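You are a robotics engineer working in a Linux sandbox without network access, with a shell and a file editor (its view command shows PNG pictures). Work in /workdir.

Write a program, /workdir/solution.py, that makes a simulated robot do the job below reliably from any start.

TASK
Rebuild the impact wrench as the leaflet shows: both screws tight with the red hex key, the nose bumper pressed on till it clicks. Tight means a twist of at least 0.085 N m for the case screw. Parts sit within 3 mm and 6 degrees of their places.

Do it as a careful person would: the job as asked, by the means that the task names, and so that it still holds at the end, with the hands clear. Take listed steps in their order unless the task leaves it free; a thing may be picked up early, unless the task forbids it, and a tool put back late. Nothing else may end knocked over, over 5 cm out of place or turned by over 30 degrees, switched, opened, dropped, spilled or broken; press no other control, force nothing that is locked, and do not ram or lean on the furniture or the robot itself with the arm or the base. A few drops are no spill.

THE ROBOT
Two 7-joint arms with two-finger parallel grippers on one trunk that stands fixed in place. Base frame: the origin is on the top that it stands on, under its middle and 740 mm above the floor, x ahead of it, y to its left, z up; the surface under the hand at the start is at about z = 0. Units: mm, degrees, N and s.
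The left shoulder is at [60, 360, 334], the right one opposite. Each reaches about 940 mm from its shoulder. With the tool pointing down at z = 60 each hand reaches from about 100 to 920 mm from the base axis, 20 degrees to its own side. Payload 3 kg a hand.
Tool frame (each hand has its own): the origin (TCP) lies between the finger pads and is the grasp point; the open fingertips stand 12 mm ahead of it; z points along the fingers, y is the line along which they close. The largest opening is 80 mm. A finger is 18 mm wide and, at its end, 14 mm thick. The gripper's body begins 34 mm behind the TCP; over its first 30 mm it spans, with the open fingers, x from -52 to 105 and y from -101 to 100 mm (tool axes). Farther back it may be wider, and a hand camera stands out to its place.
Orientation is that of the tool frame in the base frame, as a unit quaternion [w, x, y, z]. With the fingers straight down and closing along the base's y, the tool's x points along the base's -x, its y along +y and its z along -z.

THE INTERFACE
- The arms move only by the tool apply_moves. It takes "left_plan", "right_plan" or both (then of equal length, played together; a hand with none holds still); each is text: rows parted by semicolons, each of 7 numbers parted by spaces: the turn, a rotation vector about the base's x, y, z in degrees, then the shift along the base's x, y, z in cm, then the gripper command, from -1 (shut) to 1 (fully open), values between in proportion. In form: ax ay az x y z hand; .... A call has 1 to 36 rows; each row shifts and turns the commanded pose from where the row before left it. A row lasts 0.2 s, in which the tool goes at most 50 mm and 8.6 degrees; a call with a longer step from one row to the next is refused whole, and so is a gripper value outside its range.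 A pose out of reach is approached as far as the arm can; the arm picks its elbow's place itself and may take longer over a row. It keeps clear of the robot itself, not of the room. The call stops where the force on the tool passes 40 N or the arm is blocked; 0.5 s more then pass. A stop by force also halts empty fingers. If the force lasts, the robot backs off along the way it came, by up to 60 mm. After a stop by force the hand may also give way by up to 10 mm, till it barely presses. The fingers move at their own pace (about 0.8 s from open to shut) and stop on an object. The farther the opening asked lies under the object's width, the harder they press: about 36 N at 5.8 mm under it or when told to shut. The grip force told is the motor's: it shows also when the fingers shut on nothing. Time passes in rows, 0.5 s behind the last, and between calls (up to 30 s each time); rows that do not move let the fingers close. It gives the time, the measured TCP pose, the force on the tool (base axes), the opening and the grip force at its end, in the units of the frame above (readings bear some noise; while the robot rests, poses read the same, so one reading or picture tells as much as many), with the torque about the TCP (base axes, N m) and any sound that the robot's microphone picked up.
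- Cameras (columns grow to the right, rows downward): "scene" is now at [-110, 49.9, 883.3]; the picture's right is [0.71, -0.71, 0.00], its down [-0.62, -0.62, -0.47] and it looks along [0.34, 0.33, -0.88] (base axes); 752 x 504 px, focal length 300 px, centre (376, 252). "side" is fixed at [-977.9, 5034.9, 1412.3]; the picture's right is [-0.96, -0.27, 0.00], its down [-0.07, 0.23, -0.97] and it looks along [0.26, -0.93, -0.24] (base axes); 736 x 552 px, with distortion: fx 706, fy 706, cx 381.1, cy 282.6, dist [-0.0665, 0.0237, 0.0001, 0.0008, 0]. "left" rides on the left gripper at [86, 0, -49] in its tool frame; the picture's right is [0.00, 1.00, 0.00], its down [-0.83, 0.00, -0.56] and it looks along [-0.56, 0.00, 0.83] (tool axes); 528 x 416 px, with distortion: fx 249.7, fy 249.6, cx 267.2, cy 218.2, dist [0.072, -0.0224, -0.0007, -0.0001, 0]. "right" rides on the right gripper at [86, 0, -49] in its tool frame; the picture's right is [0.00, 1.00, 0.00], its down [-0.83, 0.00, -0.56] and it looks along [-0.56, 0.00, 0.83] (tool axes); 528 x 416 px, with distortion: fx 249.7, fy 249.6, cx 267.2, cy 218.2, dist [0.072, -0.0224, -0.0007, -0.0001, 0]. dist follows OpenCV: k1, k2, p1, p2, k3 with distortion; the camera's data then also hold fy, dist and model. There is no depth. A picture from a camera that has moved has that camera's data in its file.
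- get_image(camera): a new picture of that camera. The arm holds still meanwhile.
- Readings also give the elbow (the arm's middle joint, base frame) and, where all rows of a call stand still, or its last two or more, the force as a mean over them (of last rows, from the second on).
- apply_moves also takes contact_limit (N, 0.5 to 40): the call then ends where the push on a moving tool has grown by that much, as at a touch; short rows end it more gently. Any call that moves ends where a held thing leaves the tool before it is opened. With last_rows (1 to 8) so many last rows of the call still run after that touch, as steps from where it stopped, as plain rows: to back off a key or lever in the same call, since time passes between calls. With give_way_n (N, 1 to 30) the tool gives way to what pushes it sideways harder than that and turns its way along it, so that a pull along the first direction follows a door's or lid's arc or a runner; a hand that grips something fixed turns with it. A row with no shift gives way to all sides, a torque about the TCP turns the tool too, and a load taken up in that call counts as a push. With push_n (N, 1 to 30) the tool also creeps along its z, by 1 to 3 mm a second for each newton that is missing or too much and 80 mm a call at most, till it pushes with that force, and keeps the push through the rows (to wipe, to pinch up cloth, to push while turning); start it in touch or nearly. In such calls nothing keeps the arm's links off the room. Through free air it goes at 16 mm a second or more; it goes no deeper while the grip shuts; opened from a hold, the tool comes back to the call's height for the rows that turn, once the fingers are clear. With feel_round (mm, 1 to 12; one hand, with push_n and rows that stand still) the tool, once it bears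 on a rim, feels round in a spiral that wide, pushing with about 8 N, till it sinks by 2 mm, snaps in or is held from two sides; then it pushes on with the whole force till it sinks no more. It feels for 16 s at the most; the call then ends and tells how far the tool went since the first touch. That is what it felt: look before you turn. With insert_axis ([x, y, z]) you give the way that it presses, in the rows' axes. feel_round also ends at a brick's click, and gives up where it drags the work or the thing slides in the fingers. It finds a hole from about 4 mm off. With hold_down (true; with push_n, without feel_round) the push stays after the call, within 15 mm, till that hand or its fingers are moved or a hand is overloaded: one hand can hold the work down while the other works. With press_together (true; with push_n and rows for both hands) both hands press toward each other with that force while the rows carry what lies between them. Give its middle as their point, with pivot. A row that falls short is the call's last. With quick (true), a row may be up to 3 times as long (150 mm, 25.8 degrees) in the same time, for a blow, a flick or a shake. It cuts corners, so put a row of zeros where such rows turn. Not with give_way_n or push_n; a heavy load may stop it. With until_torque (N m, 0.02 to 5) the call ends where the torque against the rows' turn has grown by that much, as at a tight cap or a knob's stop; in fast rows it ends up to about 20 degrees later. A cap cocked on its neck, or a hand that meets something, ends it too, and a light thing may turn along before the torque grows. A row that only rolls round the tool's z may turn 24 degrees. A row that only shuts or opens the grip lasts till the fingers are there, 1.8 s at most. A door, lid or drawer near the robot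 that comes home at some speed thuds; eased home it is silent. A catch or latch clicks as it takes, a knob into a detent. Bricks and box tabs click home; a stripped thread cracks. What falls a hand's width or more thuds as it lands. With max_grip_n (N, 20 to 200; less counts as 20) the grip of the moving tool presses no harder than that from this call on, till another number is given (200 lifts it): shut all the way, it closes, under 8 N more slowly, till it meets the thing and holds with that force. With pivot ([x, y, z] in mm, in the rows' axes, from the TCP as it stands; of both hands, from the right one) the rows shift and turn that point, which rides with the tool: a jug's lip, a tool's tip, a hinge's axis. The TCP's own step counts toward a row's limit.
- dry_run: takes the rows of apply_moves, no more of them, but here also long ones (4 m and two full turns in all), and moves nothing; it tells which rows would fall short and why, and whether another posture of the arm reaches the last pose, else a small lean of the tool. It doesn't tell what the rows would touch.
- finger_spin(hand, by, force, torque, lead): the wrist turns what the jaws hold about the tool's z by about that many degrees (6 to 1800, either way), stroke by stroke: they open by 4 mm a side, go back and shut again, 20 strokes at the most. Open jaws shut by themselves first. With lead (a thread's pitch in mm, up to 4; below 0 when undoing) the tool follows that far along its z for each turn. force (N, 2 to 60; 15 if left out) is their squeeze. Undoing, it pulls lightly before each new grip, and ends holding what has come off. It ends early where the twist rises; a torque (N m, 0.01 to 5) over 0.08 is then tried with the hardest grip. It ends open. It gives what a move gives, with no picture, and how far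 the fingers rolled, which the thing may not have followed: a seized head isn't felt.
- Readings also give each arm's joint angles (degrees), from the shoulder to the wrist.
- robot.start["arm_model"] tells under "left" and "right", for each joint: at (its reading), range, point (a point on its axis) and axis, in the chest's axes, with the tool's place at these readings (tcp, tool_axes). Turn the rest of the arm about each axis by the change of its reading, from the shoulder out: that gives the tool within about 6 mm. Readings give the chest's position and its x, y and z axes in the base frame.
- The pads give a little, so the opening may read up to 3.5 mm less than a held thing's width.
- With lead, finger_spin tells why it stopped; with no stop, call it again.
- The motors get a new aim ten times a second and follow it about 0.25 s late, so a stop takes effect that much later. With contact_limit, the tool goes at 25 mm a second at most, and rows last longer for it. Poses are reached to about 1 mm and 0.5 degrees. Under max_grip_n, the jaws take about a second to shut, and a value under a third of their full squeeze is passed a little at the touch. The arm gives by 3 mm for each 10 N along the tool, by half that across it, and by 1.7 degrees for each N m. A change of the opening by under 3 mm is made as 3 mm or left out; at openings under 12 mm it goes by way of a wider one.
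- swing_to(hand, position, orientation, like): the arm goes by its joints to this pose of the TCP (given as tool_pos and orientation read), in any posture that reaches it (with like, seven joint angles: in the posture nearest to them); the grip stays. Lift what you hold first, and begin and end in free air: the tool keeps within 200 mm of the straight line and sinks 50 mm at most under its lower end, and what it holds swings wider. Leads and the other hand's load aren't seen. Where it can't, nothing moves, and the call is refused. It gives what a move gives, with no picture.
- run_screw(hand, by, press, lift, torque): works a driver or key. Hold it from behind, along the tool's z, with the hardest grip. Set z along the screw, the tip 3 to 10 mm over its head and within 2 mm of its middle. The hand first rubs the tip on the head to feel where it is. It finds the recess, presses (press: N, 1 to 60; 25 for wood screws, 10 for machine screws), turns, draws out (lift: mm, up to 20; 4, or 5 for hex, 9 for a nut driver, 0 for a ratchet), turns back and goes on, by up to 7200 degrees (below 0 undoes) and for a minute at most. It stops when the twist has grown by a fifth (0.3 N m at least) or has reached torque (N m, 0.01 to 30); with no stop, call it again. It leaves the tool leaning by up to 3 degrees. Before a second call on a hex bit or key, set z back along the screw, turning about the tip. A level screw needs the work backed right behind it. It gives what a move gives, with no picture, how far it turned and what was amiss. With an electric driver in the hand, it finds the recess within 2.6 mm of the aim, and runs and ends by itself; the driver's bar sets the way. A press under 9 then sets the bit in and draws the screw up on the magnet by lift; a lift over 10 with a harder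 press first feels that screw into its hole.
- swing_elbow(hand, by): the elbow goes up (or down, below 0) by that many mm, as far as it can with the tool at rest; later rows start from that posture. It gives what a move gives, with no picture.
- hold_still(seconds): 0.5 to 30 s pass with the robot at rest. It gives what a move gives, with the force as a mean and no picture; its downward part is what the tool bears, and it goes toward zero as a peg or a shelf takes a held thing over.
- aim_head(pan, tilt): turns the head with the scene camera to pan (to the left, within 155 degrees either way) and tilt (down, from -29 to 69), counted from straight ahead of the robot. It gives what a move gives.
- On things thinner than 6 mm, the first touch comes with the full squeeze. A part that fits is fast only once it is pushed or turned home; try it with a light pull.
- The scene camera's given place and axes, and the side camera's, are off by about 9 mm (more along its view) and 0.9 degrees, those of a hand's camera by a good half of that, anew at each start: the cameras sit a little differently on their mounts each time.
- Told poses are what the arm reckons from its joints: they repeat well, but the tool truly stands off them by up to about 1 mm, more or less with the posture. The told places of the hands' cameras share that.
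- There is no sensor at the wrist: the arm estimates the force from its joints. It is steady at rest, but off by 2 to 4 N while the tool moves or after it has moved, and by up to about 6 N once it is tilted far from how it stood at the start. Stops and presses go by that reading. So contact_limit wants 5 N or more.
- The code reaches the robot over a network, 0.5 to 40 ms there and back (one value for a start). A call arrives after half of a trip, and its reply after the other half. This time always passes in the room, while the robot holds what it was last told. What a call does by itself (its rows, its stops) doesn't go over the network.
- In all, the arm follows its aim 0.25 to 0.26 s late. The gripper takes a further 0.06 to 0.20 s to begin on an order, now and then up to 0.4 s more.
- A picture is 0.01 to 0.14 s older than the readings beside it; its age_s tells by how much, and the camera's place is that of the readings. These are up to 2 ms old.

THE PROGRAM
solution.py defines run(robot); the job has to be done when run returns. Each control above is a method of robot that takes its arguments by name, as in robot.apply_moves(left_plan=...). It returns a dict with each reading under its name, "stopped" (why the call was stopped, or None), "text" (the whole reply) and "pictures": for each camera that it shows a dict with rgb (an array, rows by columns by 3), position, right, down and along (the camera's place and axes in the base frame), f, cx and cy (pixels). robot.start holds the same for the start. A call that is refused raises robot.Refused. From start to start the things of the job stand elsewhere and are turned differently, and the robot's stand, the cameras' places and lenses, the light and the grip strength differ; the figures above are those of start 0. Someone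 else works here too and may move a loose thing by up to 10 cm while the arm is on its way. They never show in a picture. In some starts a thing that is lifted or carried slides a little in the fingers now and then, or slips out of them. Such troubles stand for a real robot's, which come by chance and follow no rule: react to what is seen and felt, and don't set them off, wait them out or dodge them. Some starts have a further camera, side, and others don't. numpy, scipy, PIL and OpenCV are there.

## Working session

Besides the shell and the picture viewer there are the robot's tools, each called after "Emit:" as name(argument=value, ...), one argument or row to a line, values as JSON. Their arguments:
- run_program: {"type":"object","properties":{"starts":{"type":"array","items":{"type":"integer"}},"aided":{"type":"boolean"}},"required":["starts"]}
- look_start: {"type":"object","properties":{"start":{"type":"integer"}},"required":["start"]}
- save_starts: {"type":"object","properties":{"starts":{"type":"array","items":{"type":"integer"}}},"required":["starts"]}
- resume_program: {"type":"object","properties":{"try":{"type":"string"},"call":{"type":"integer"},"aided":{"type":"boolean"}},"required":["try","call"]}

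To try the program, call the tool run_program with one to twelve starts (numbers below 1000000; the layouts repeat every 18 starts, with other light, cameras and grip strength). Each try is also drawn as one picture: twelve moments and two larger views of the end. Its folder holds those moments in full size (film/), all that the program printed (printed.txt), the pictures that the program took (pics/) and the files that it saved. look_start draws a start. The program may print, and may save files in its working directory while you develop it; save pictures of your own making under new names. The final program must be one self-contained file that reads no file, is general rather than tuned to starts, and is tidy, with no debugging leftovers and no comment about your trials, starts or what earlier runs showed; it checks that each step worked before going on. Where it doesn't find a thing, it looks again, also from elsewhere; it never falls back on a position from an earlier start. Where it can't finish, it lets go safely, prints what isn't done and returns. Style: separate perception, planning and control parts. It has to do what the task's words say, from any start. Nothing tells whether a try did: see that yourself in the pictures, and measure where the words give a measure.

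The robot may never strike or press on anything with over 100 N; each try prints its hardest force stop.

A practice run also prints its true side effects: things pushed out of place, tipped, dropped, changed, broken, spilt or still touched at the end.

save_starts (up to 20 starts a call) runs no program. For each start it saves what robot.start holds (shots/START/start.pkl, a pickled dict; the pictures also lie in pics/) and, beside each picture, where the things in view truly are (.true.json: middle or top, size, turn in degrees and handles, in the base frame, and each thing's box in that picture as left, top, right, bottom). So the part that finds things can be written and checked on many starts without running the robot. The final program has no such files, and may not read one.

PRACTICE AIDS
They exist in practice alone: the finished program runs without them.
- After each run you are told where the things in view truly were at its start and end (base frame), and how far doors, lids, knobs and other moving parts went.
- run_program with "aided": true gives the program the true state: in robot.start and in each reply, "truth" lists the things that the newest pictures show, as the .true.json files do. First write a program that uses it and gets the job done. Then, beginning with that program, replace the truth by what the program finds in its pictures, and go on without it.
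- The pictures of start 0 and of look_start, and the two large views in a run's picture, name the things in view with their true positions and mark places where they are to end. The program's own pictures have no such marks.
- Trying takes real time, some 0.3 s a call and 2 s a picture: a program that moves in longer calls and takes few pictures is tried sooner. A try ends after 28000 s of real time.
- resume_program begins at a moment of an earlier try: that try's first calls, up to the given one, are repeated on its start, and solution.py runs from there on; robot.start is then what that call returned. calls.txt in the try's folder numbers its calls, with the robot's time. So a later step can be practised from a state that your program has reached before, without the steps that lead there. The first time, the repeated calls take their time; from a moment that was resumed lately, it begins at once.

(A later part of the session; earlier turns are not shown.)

View /workdir/m1.png

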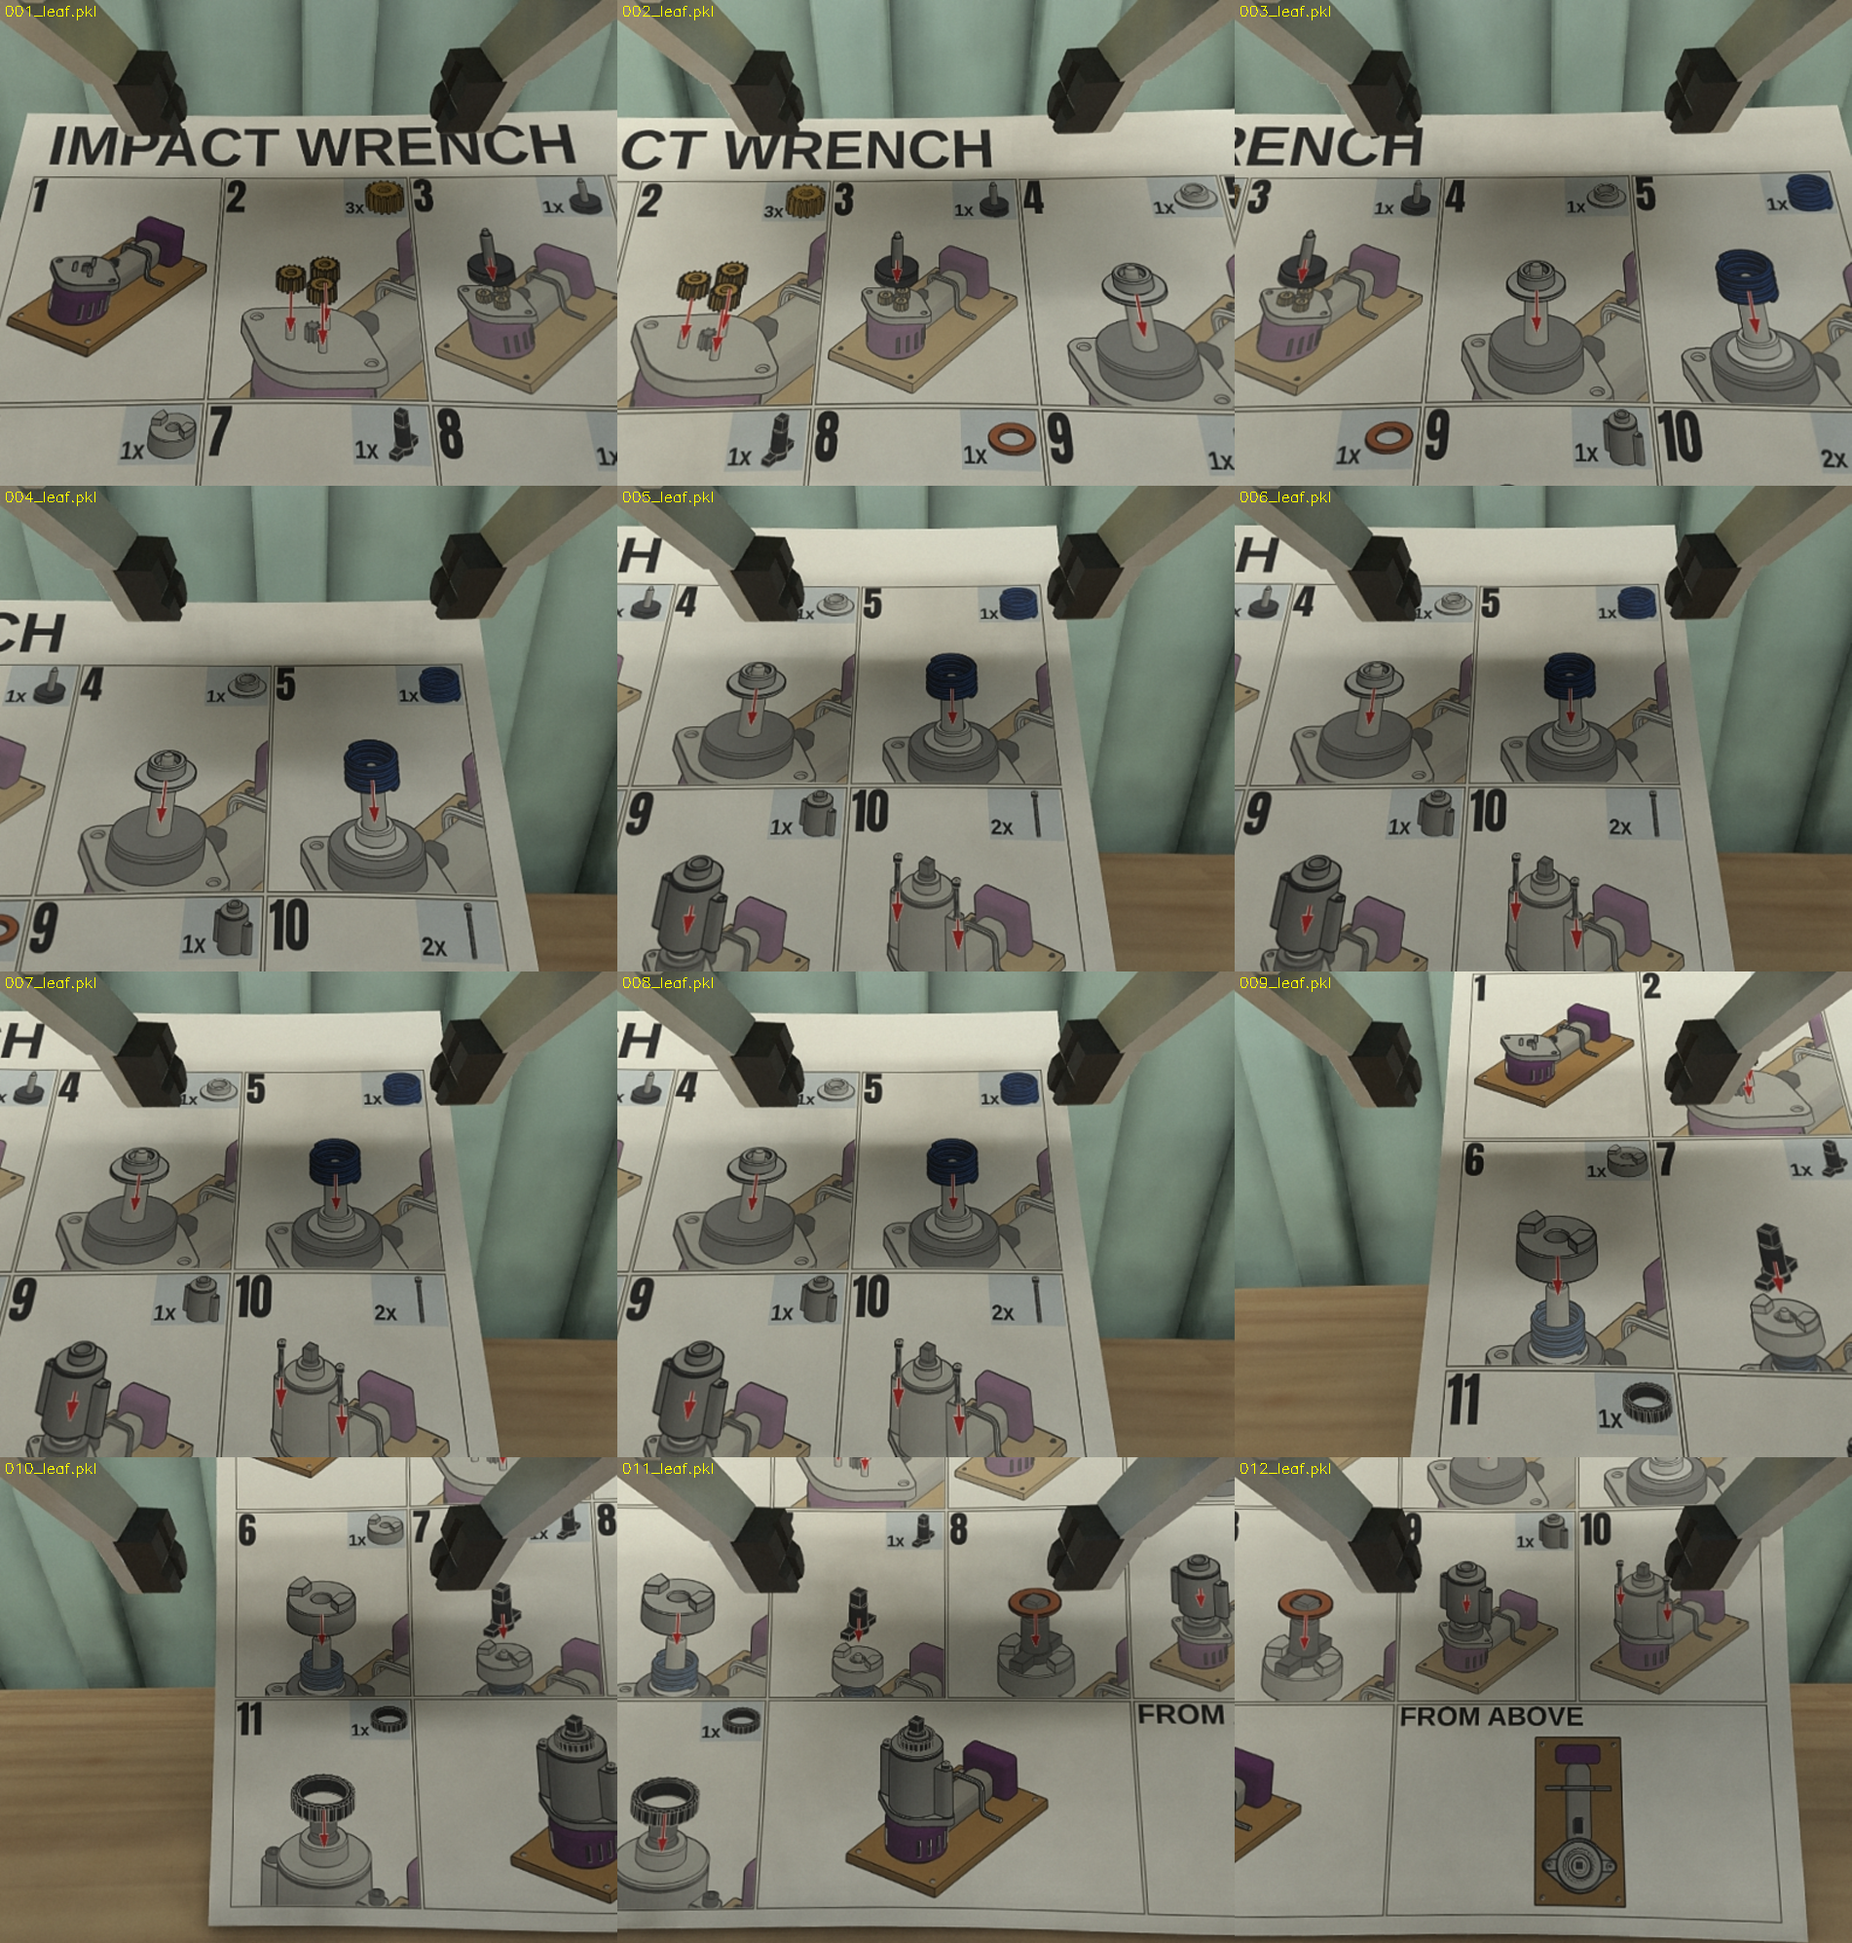

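View /workdir/m2.png

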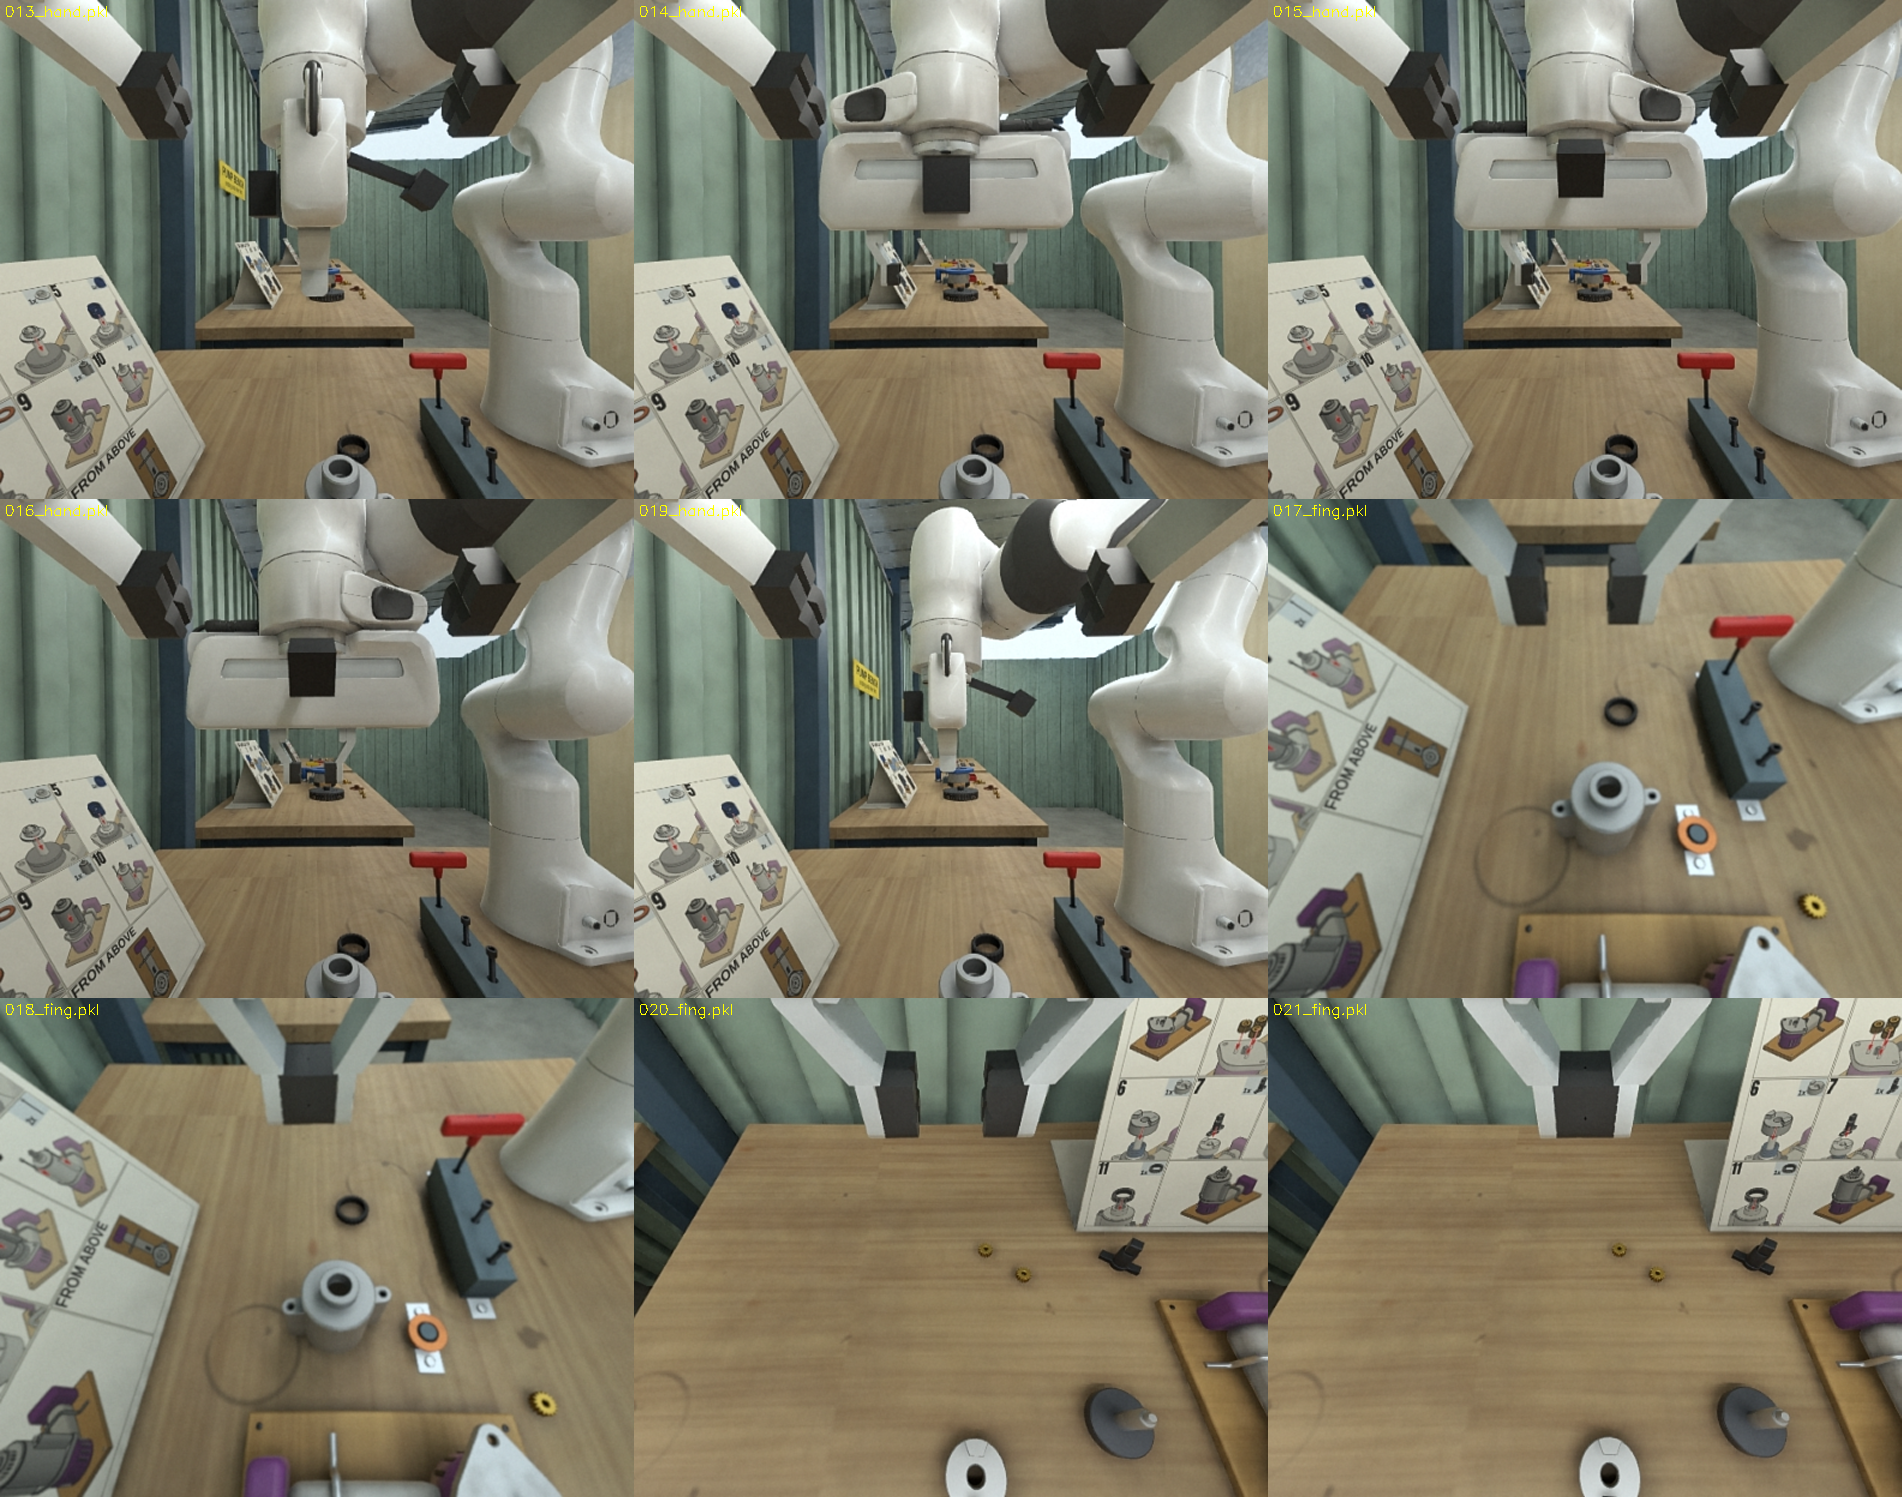

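```bash
cd /workdir; cat > dev/crop.py <<'EOF'
import sys,pickle,numpy as np,cv2
# crop.py out scale cols file:x0,y0,x1,y1 ...   (raw picture coordinates, with ticks)
out,sc,cols=sys.argv[1],int(sys.argv[2]),int(sys.argv[3])
ims=[]
for a in sys.argv[4:]:
    f,b=a.split(':'); x0,y0,x1,y1=map(int,b.split(','))
    im=pickle.load(open(f,'rb'))['pic']['rgb'][...,::-1] if f.endswith('pkl') else cv2.imread(f)
    im=im[y0:y1,x0:x1].astype(np.float32); im=(255*(im/255)**0.75).astype(np.uint8)
    im=cv2.resize(im,None,fx=sc,fy=sc,interpolation=cv2.INTER_CUBIC)
    for x in range((x0+19)//20*20,x1,20): X=int((x-x0+.5)*sc); cv2.line(im,(X,0),(X,8),(0,255,255)); cv2.putText(im,str(x),(X-12,20),0,.4,(0,255,255))
    for y in range((y0+19)//20*20,y1,20): Y=int((y-y0+.5)*sc); cv2.line(im,(0,Y),(8,Y),(0,255,255)); cv2.putText(im,str(y),(10,Y+4),0,.4,(0,255,255))
    ims.append(im)
H=max(i.shape[0] for i in ims);W=max(i.shape[1] for i in ims)
M=np.zeros((H*((len(ims)+cols-1)//cols),W*cols,3),np.uint8)
for k,i in enumerate(ims): M[(k//cols)*H:(k//cols)*H+i.shape[0],(k%cols)*W:(k%cols)*W+i.shape[1]]=i
cv2.imwrite(out,M)
EOF
R=runs/004_start2; python3 dev/crop.py m1.png 4 2 $R/011*:160,110,360,310 $R/012*:165,130,375,320; python3 dev/crop.py m2.png 5 3 $R/001*:210,160,330,280 $R/002*:210,210,330,330 $R/004*:210,170,330,300 $R/006*:205,140,325,285 $R/008*:195,180,335,325 $R/010*:205,205,325,325
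```

```text
[ WARN:0@0.011] global loadsave.cpp:275 findDecoder imread_('runs/004_start2/011*'): can't open/read file: check file path/integrity
Traceback (most recent call last):
  File "/workdir/dev/crop.py", line 8, in <module>
    im=im[y0:y1,x0:x1].astype(np.float32); im=(255*(im/255)**0.75).astype(np.uint8)
       ~~^^^^^^^^^^^^^
TypeError: 'NoneType' object is not subscriptable
[ WARN:0@0.007] global loadsave.cpp:275 findDecoder imread_('runs/004_start2/001*'): can't open/read file: check file path/integrity
Traceback (most recent call last):
  File "/workdir/dev/crop.py", line 8, in <module>
    im=im[y0:y1,x0:x1].astype(np.float32); im=(255*(im/255)**0.75).astype(np.uint8)
       ~~^^^^^^^^^^^^^
TypeError: 'NoneType' object is not subscriptable
```

View /workdir/m1.png

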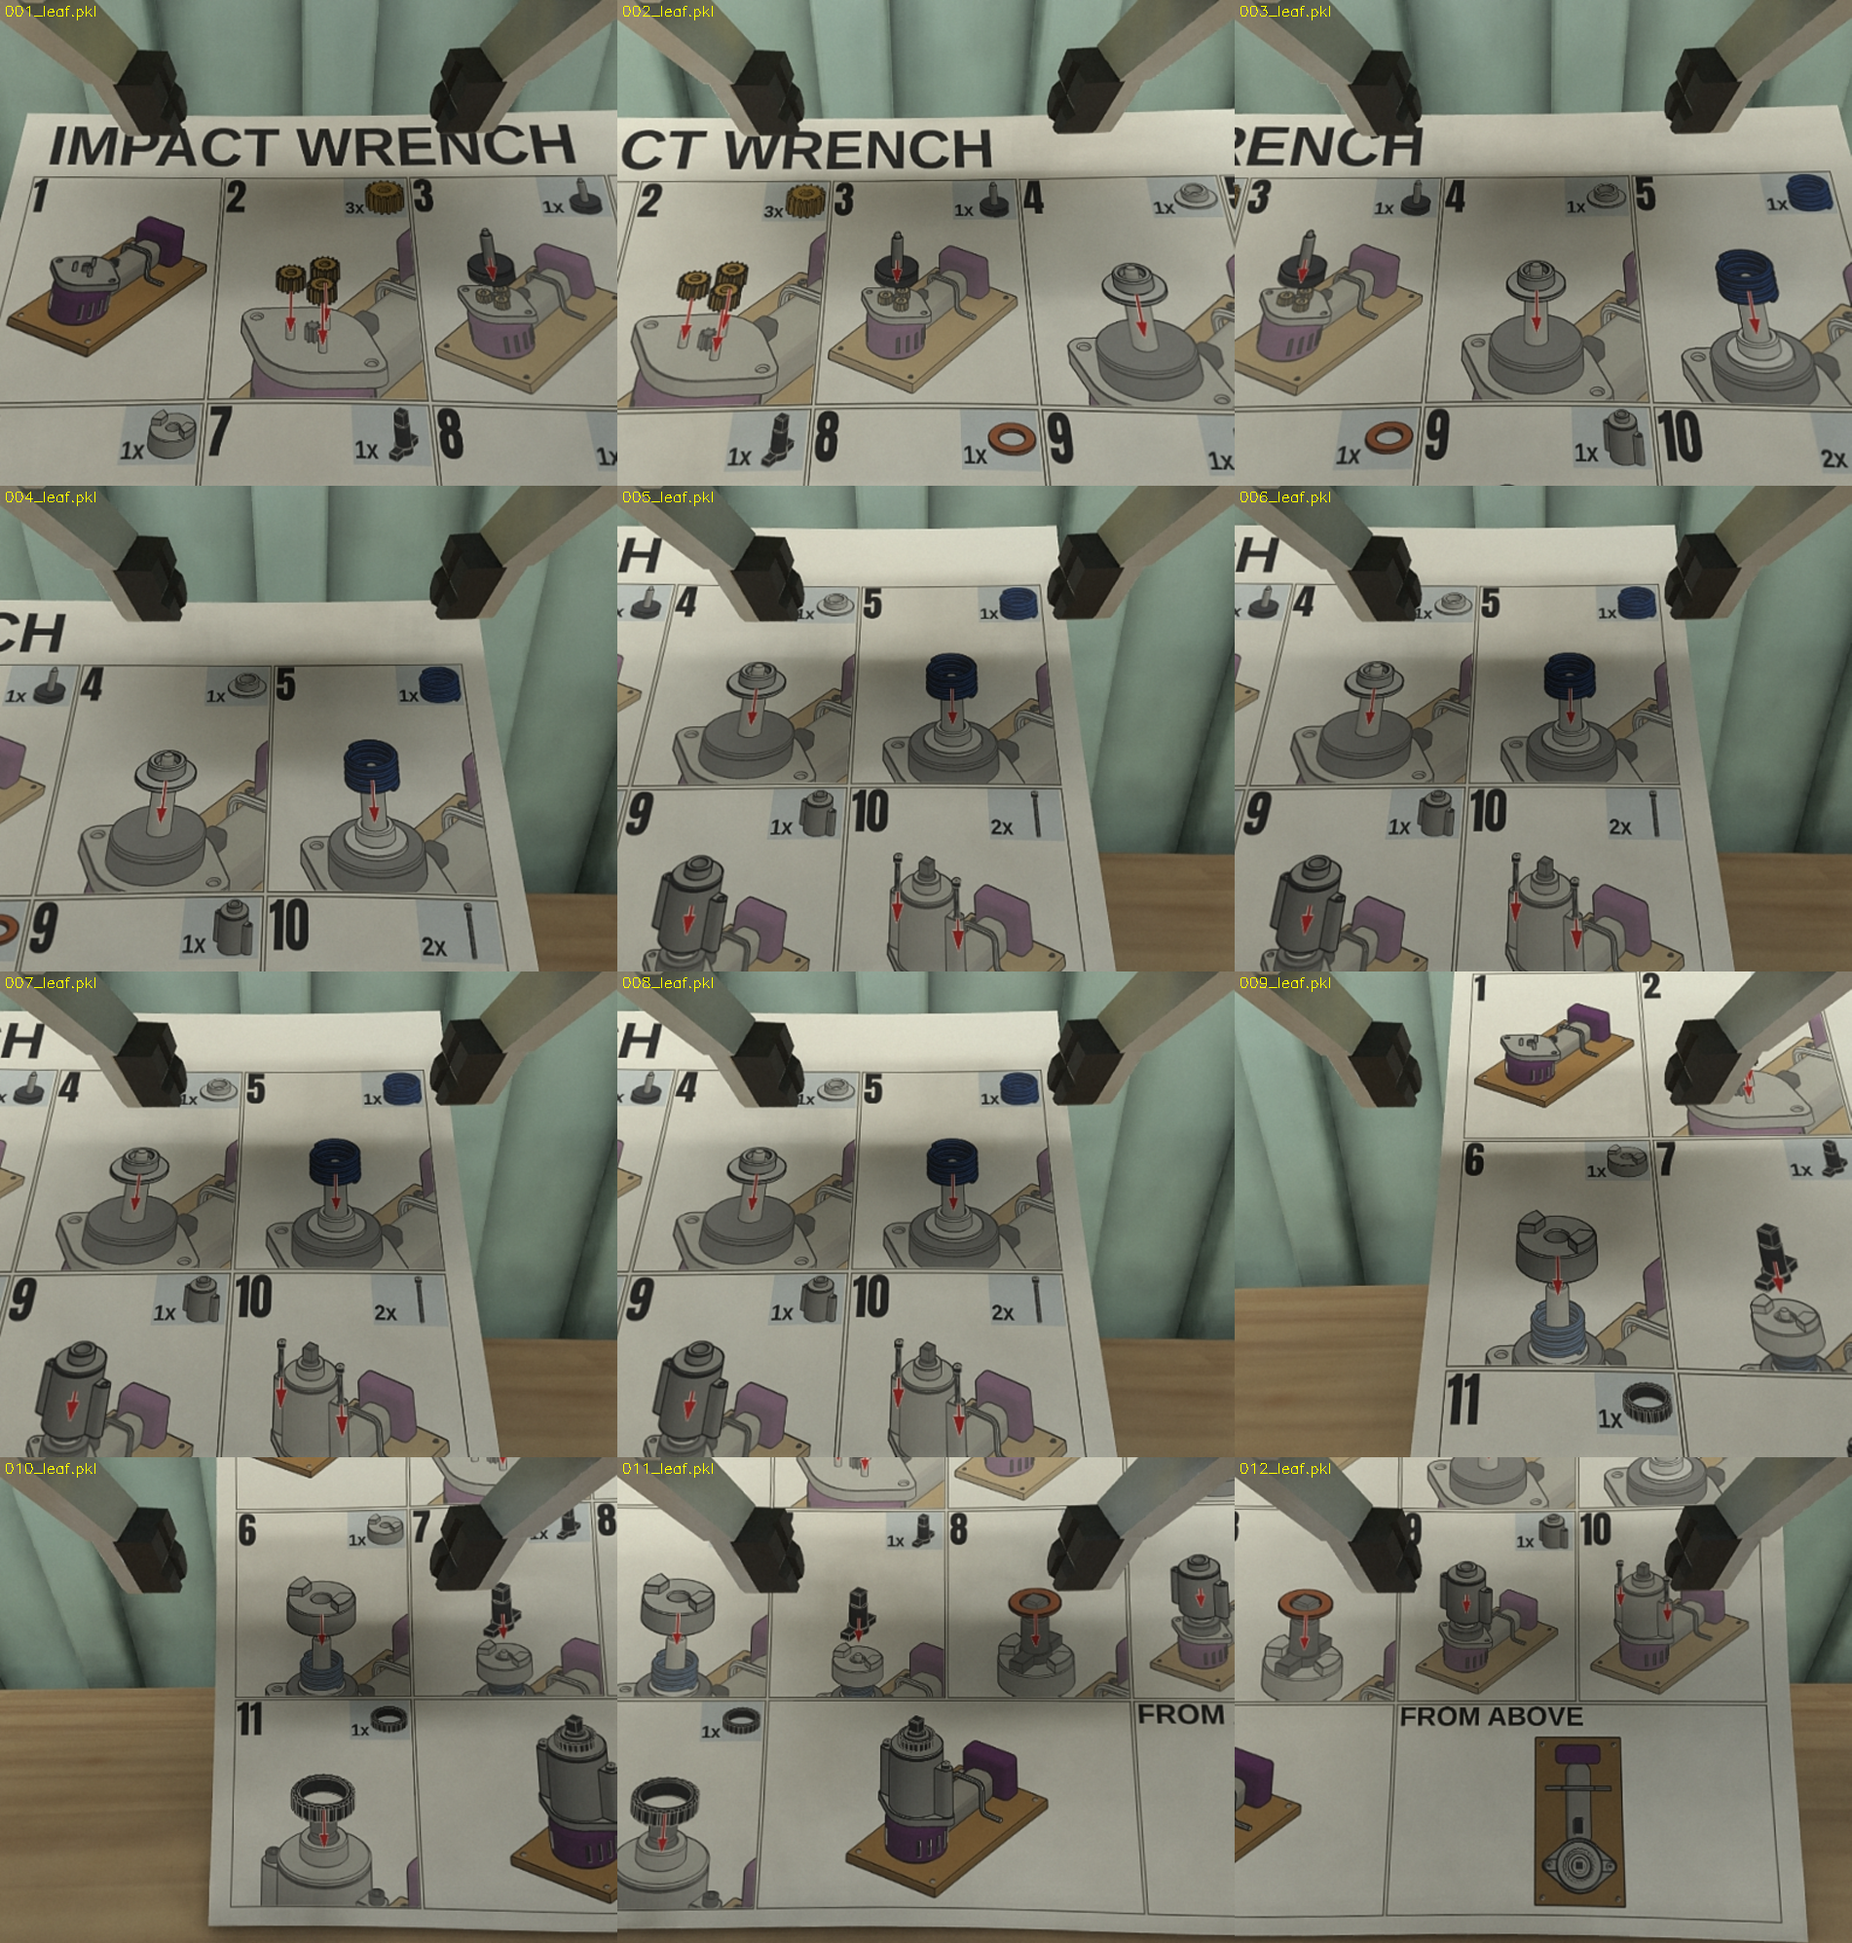

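View /workdir/m2.png

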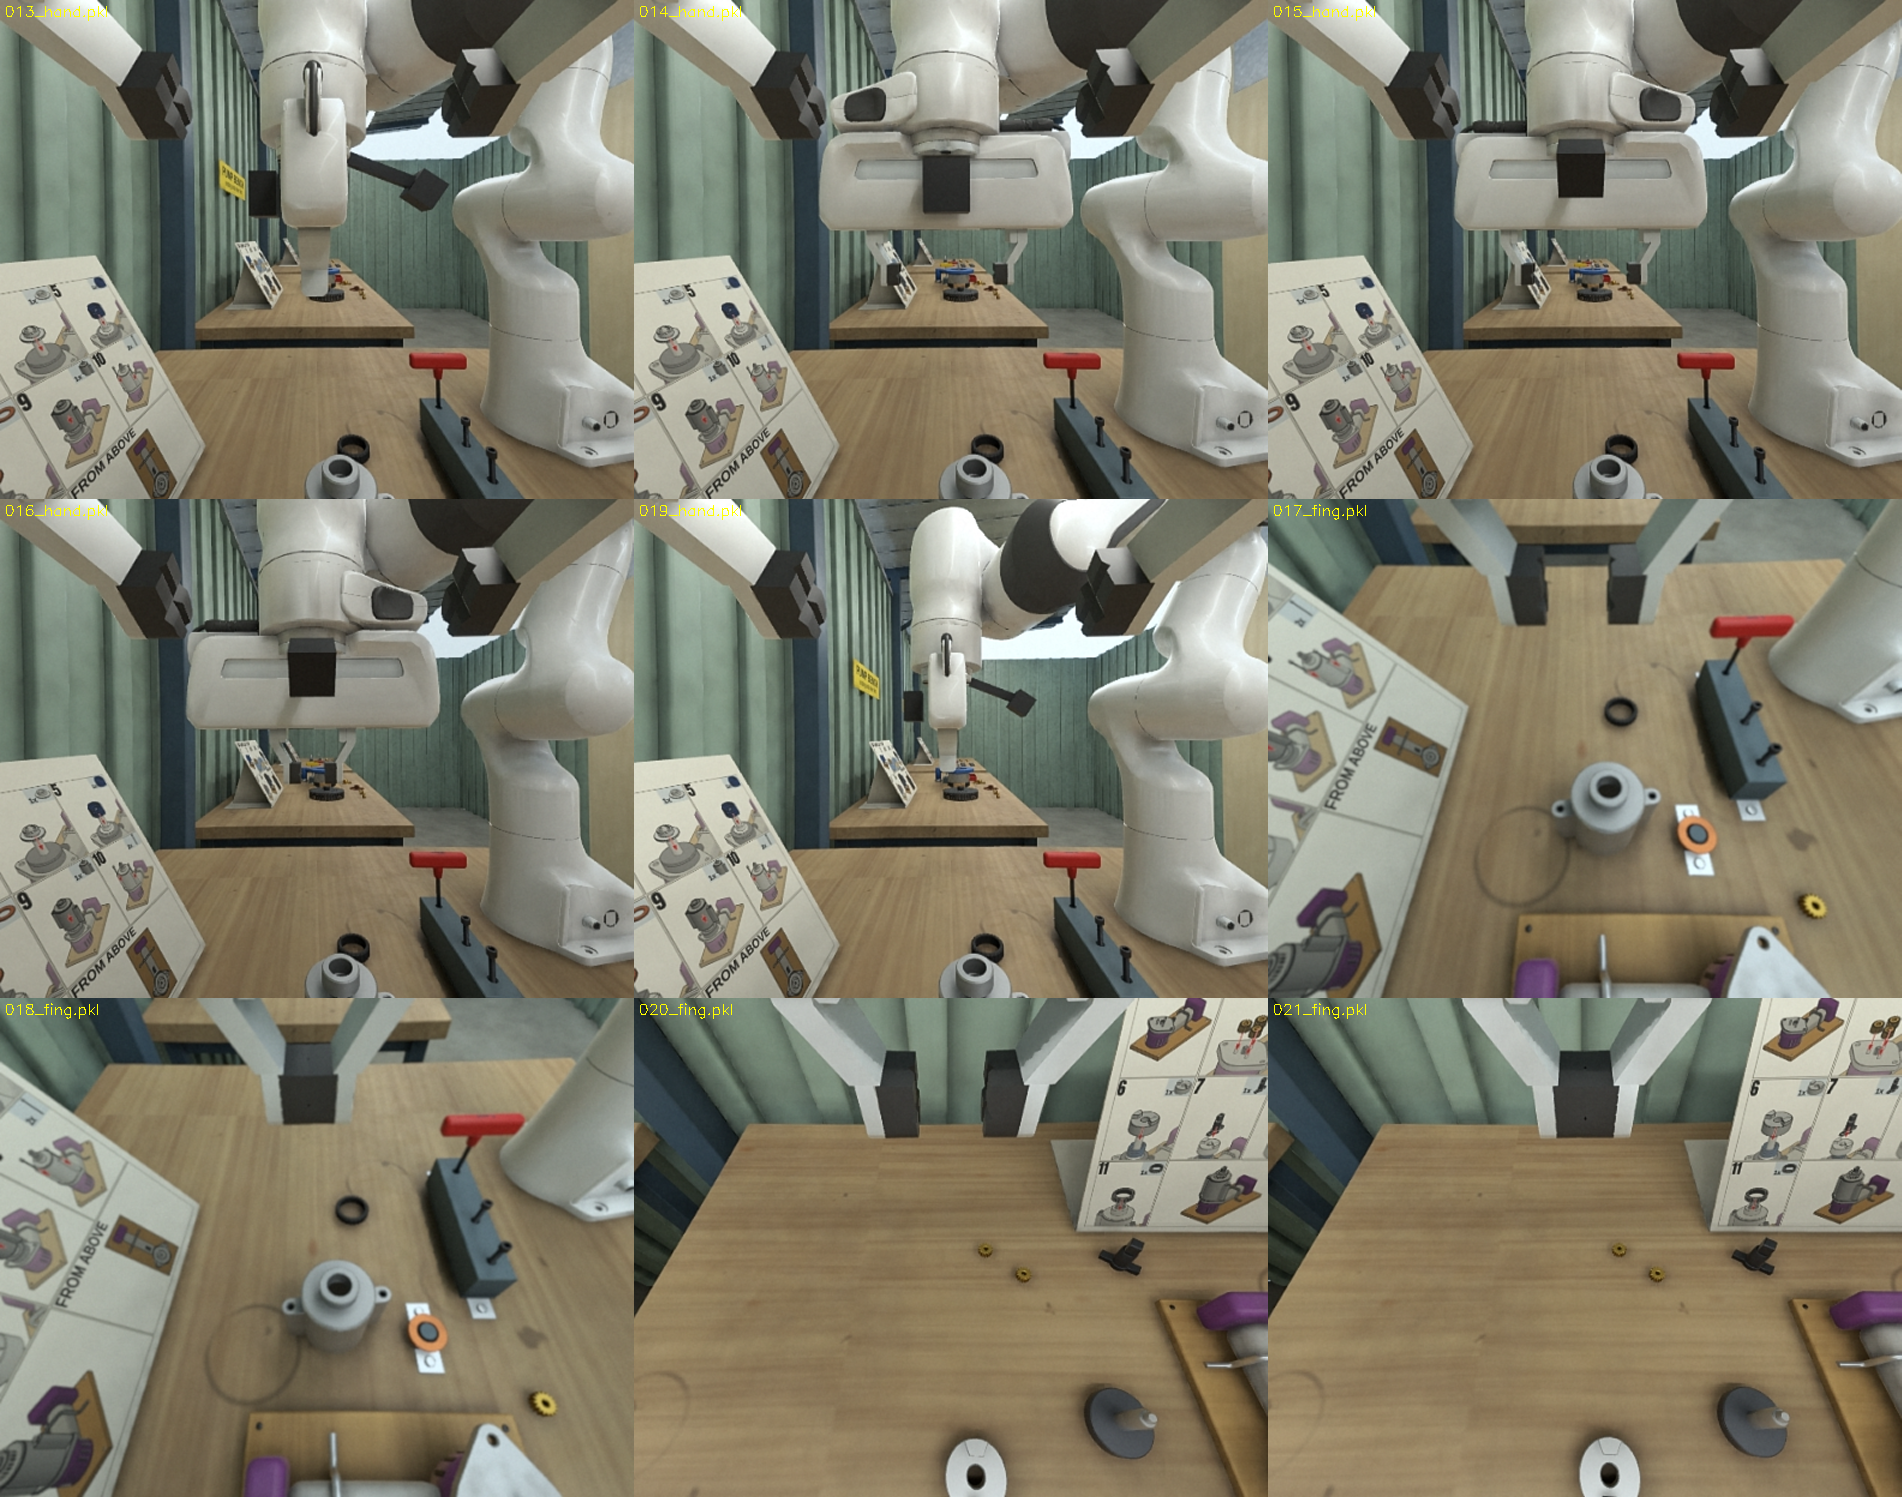

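```bash
cd /workdir; sed -i "s/f,b=a.split(':');/f,b=a.split(':'); import glob; f=glob.glob(f)[0];/" dev/crop.py; rm -f m1.png m2.png
R=runs/004_start2; python3 dev/crop.py m1.png 4 2 $R/011*:160,110,360,310 $R/012*:165,130,375,320; python3 dev/crop.py m2.png 4 3 $R/001*:210,160,330,280 $R/002*:210,210,330,330 $R/004*:210,170,330,300 $R/006*:205,140,325,285 $R/008*:195,180,335,325 $R/010*:205,205,325,325
```

```text
(no output)
```

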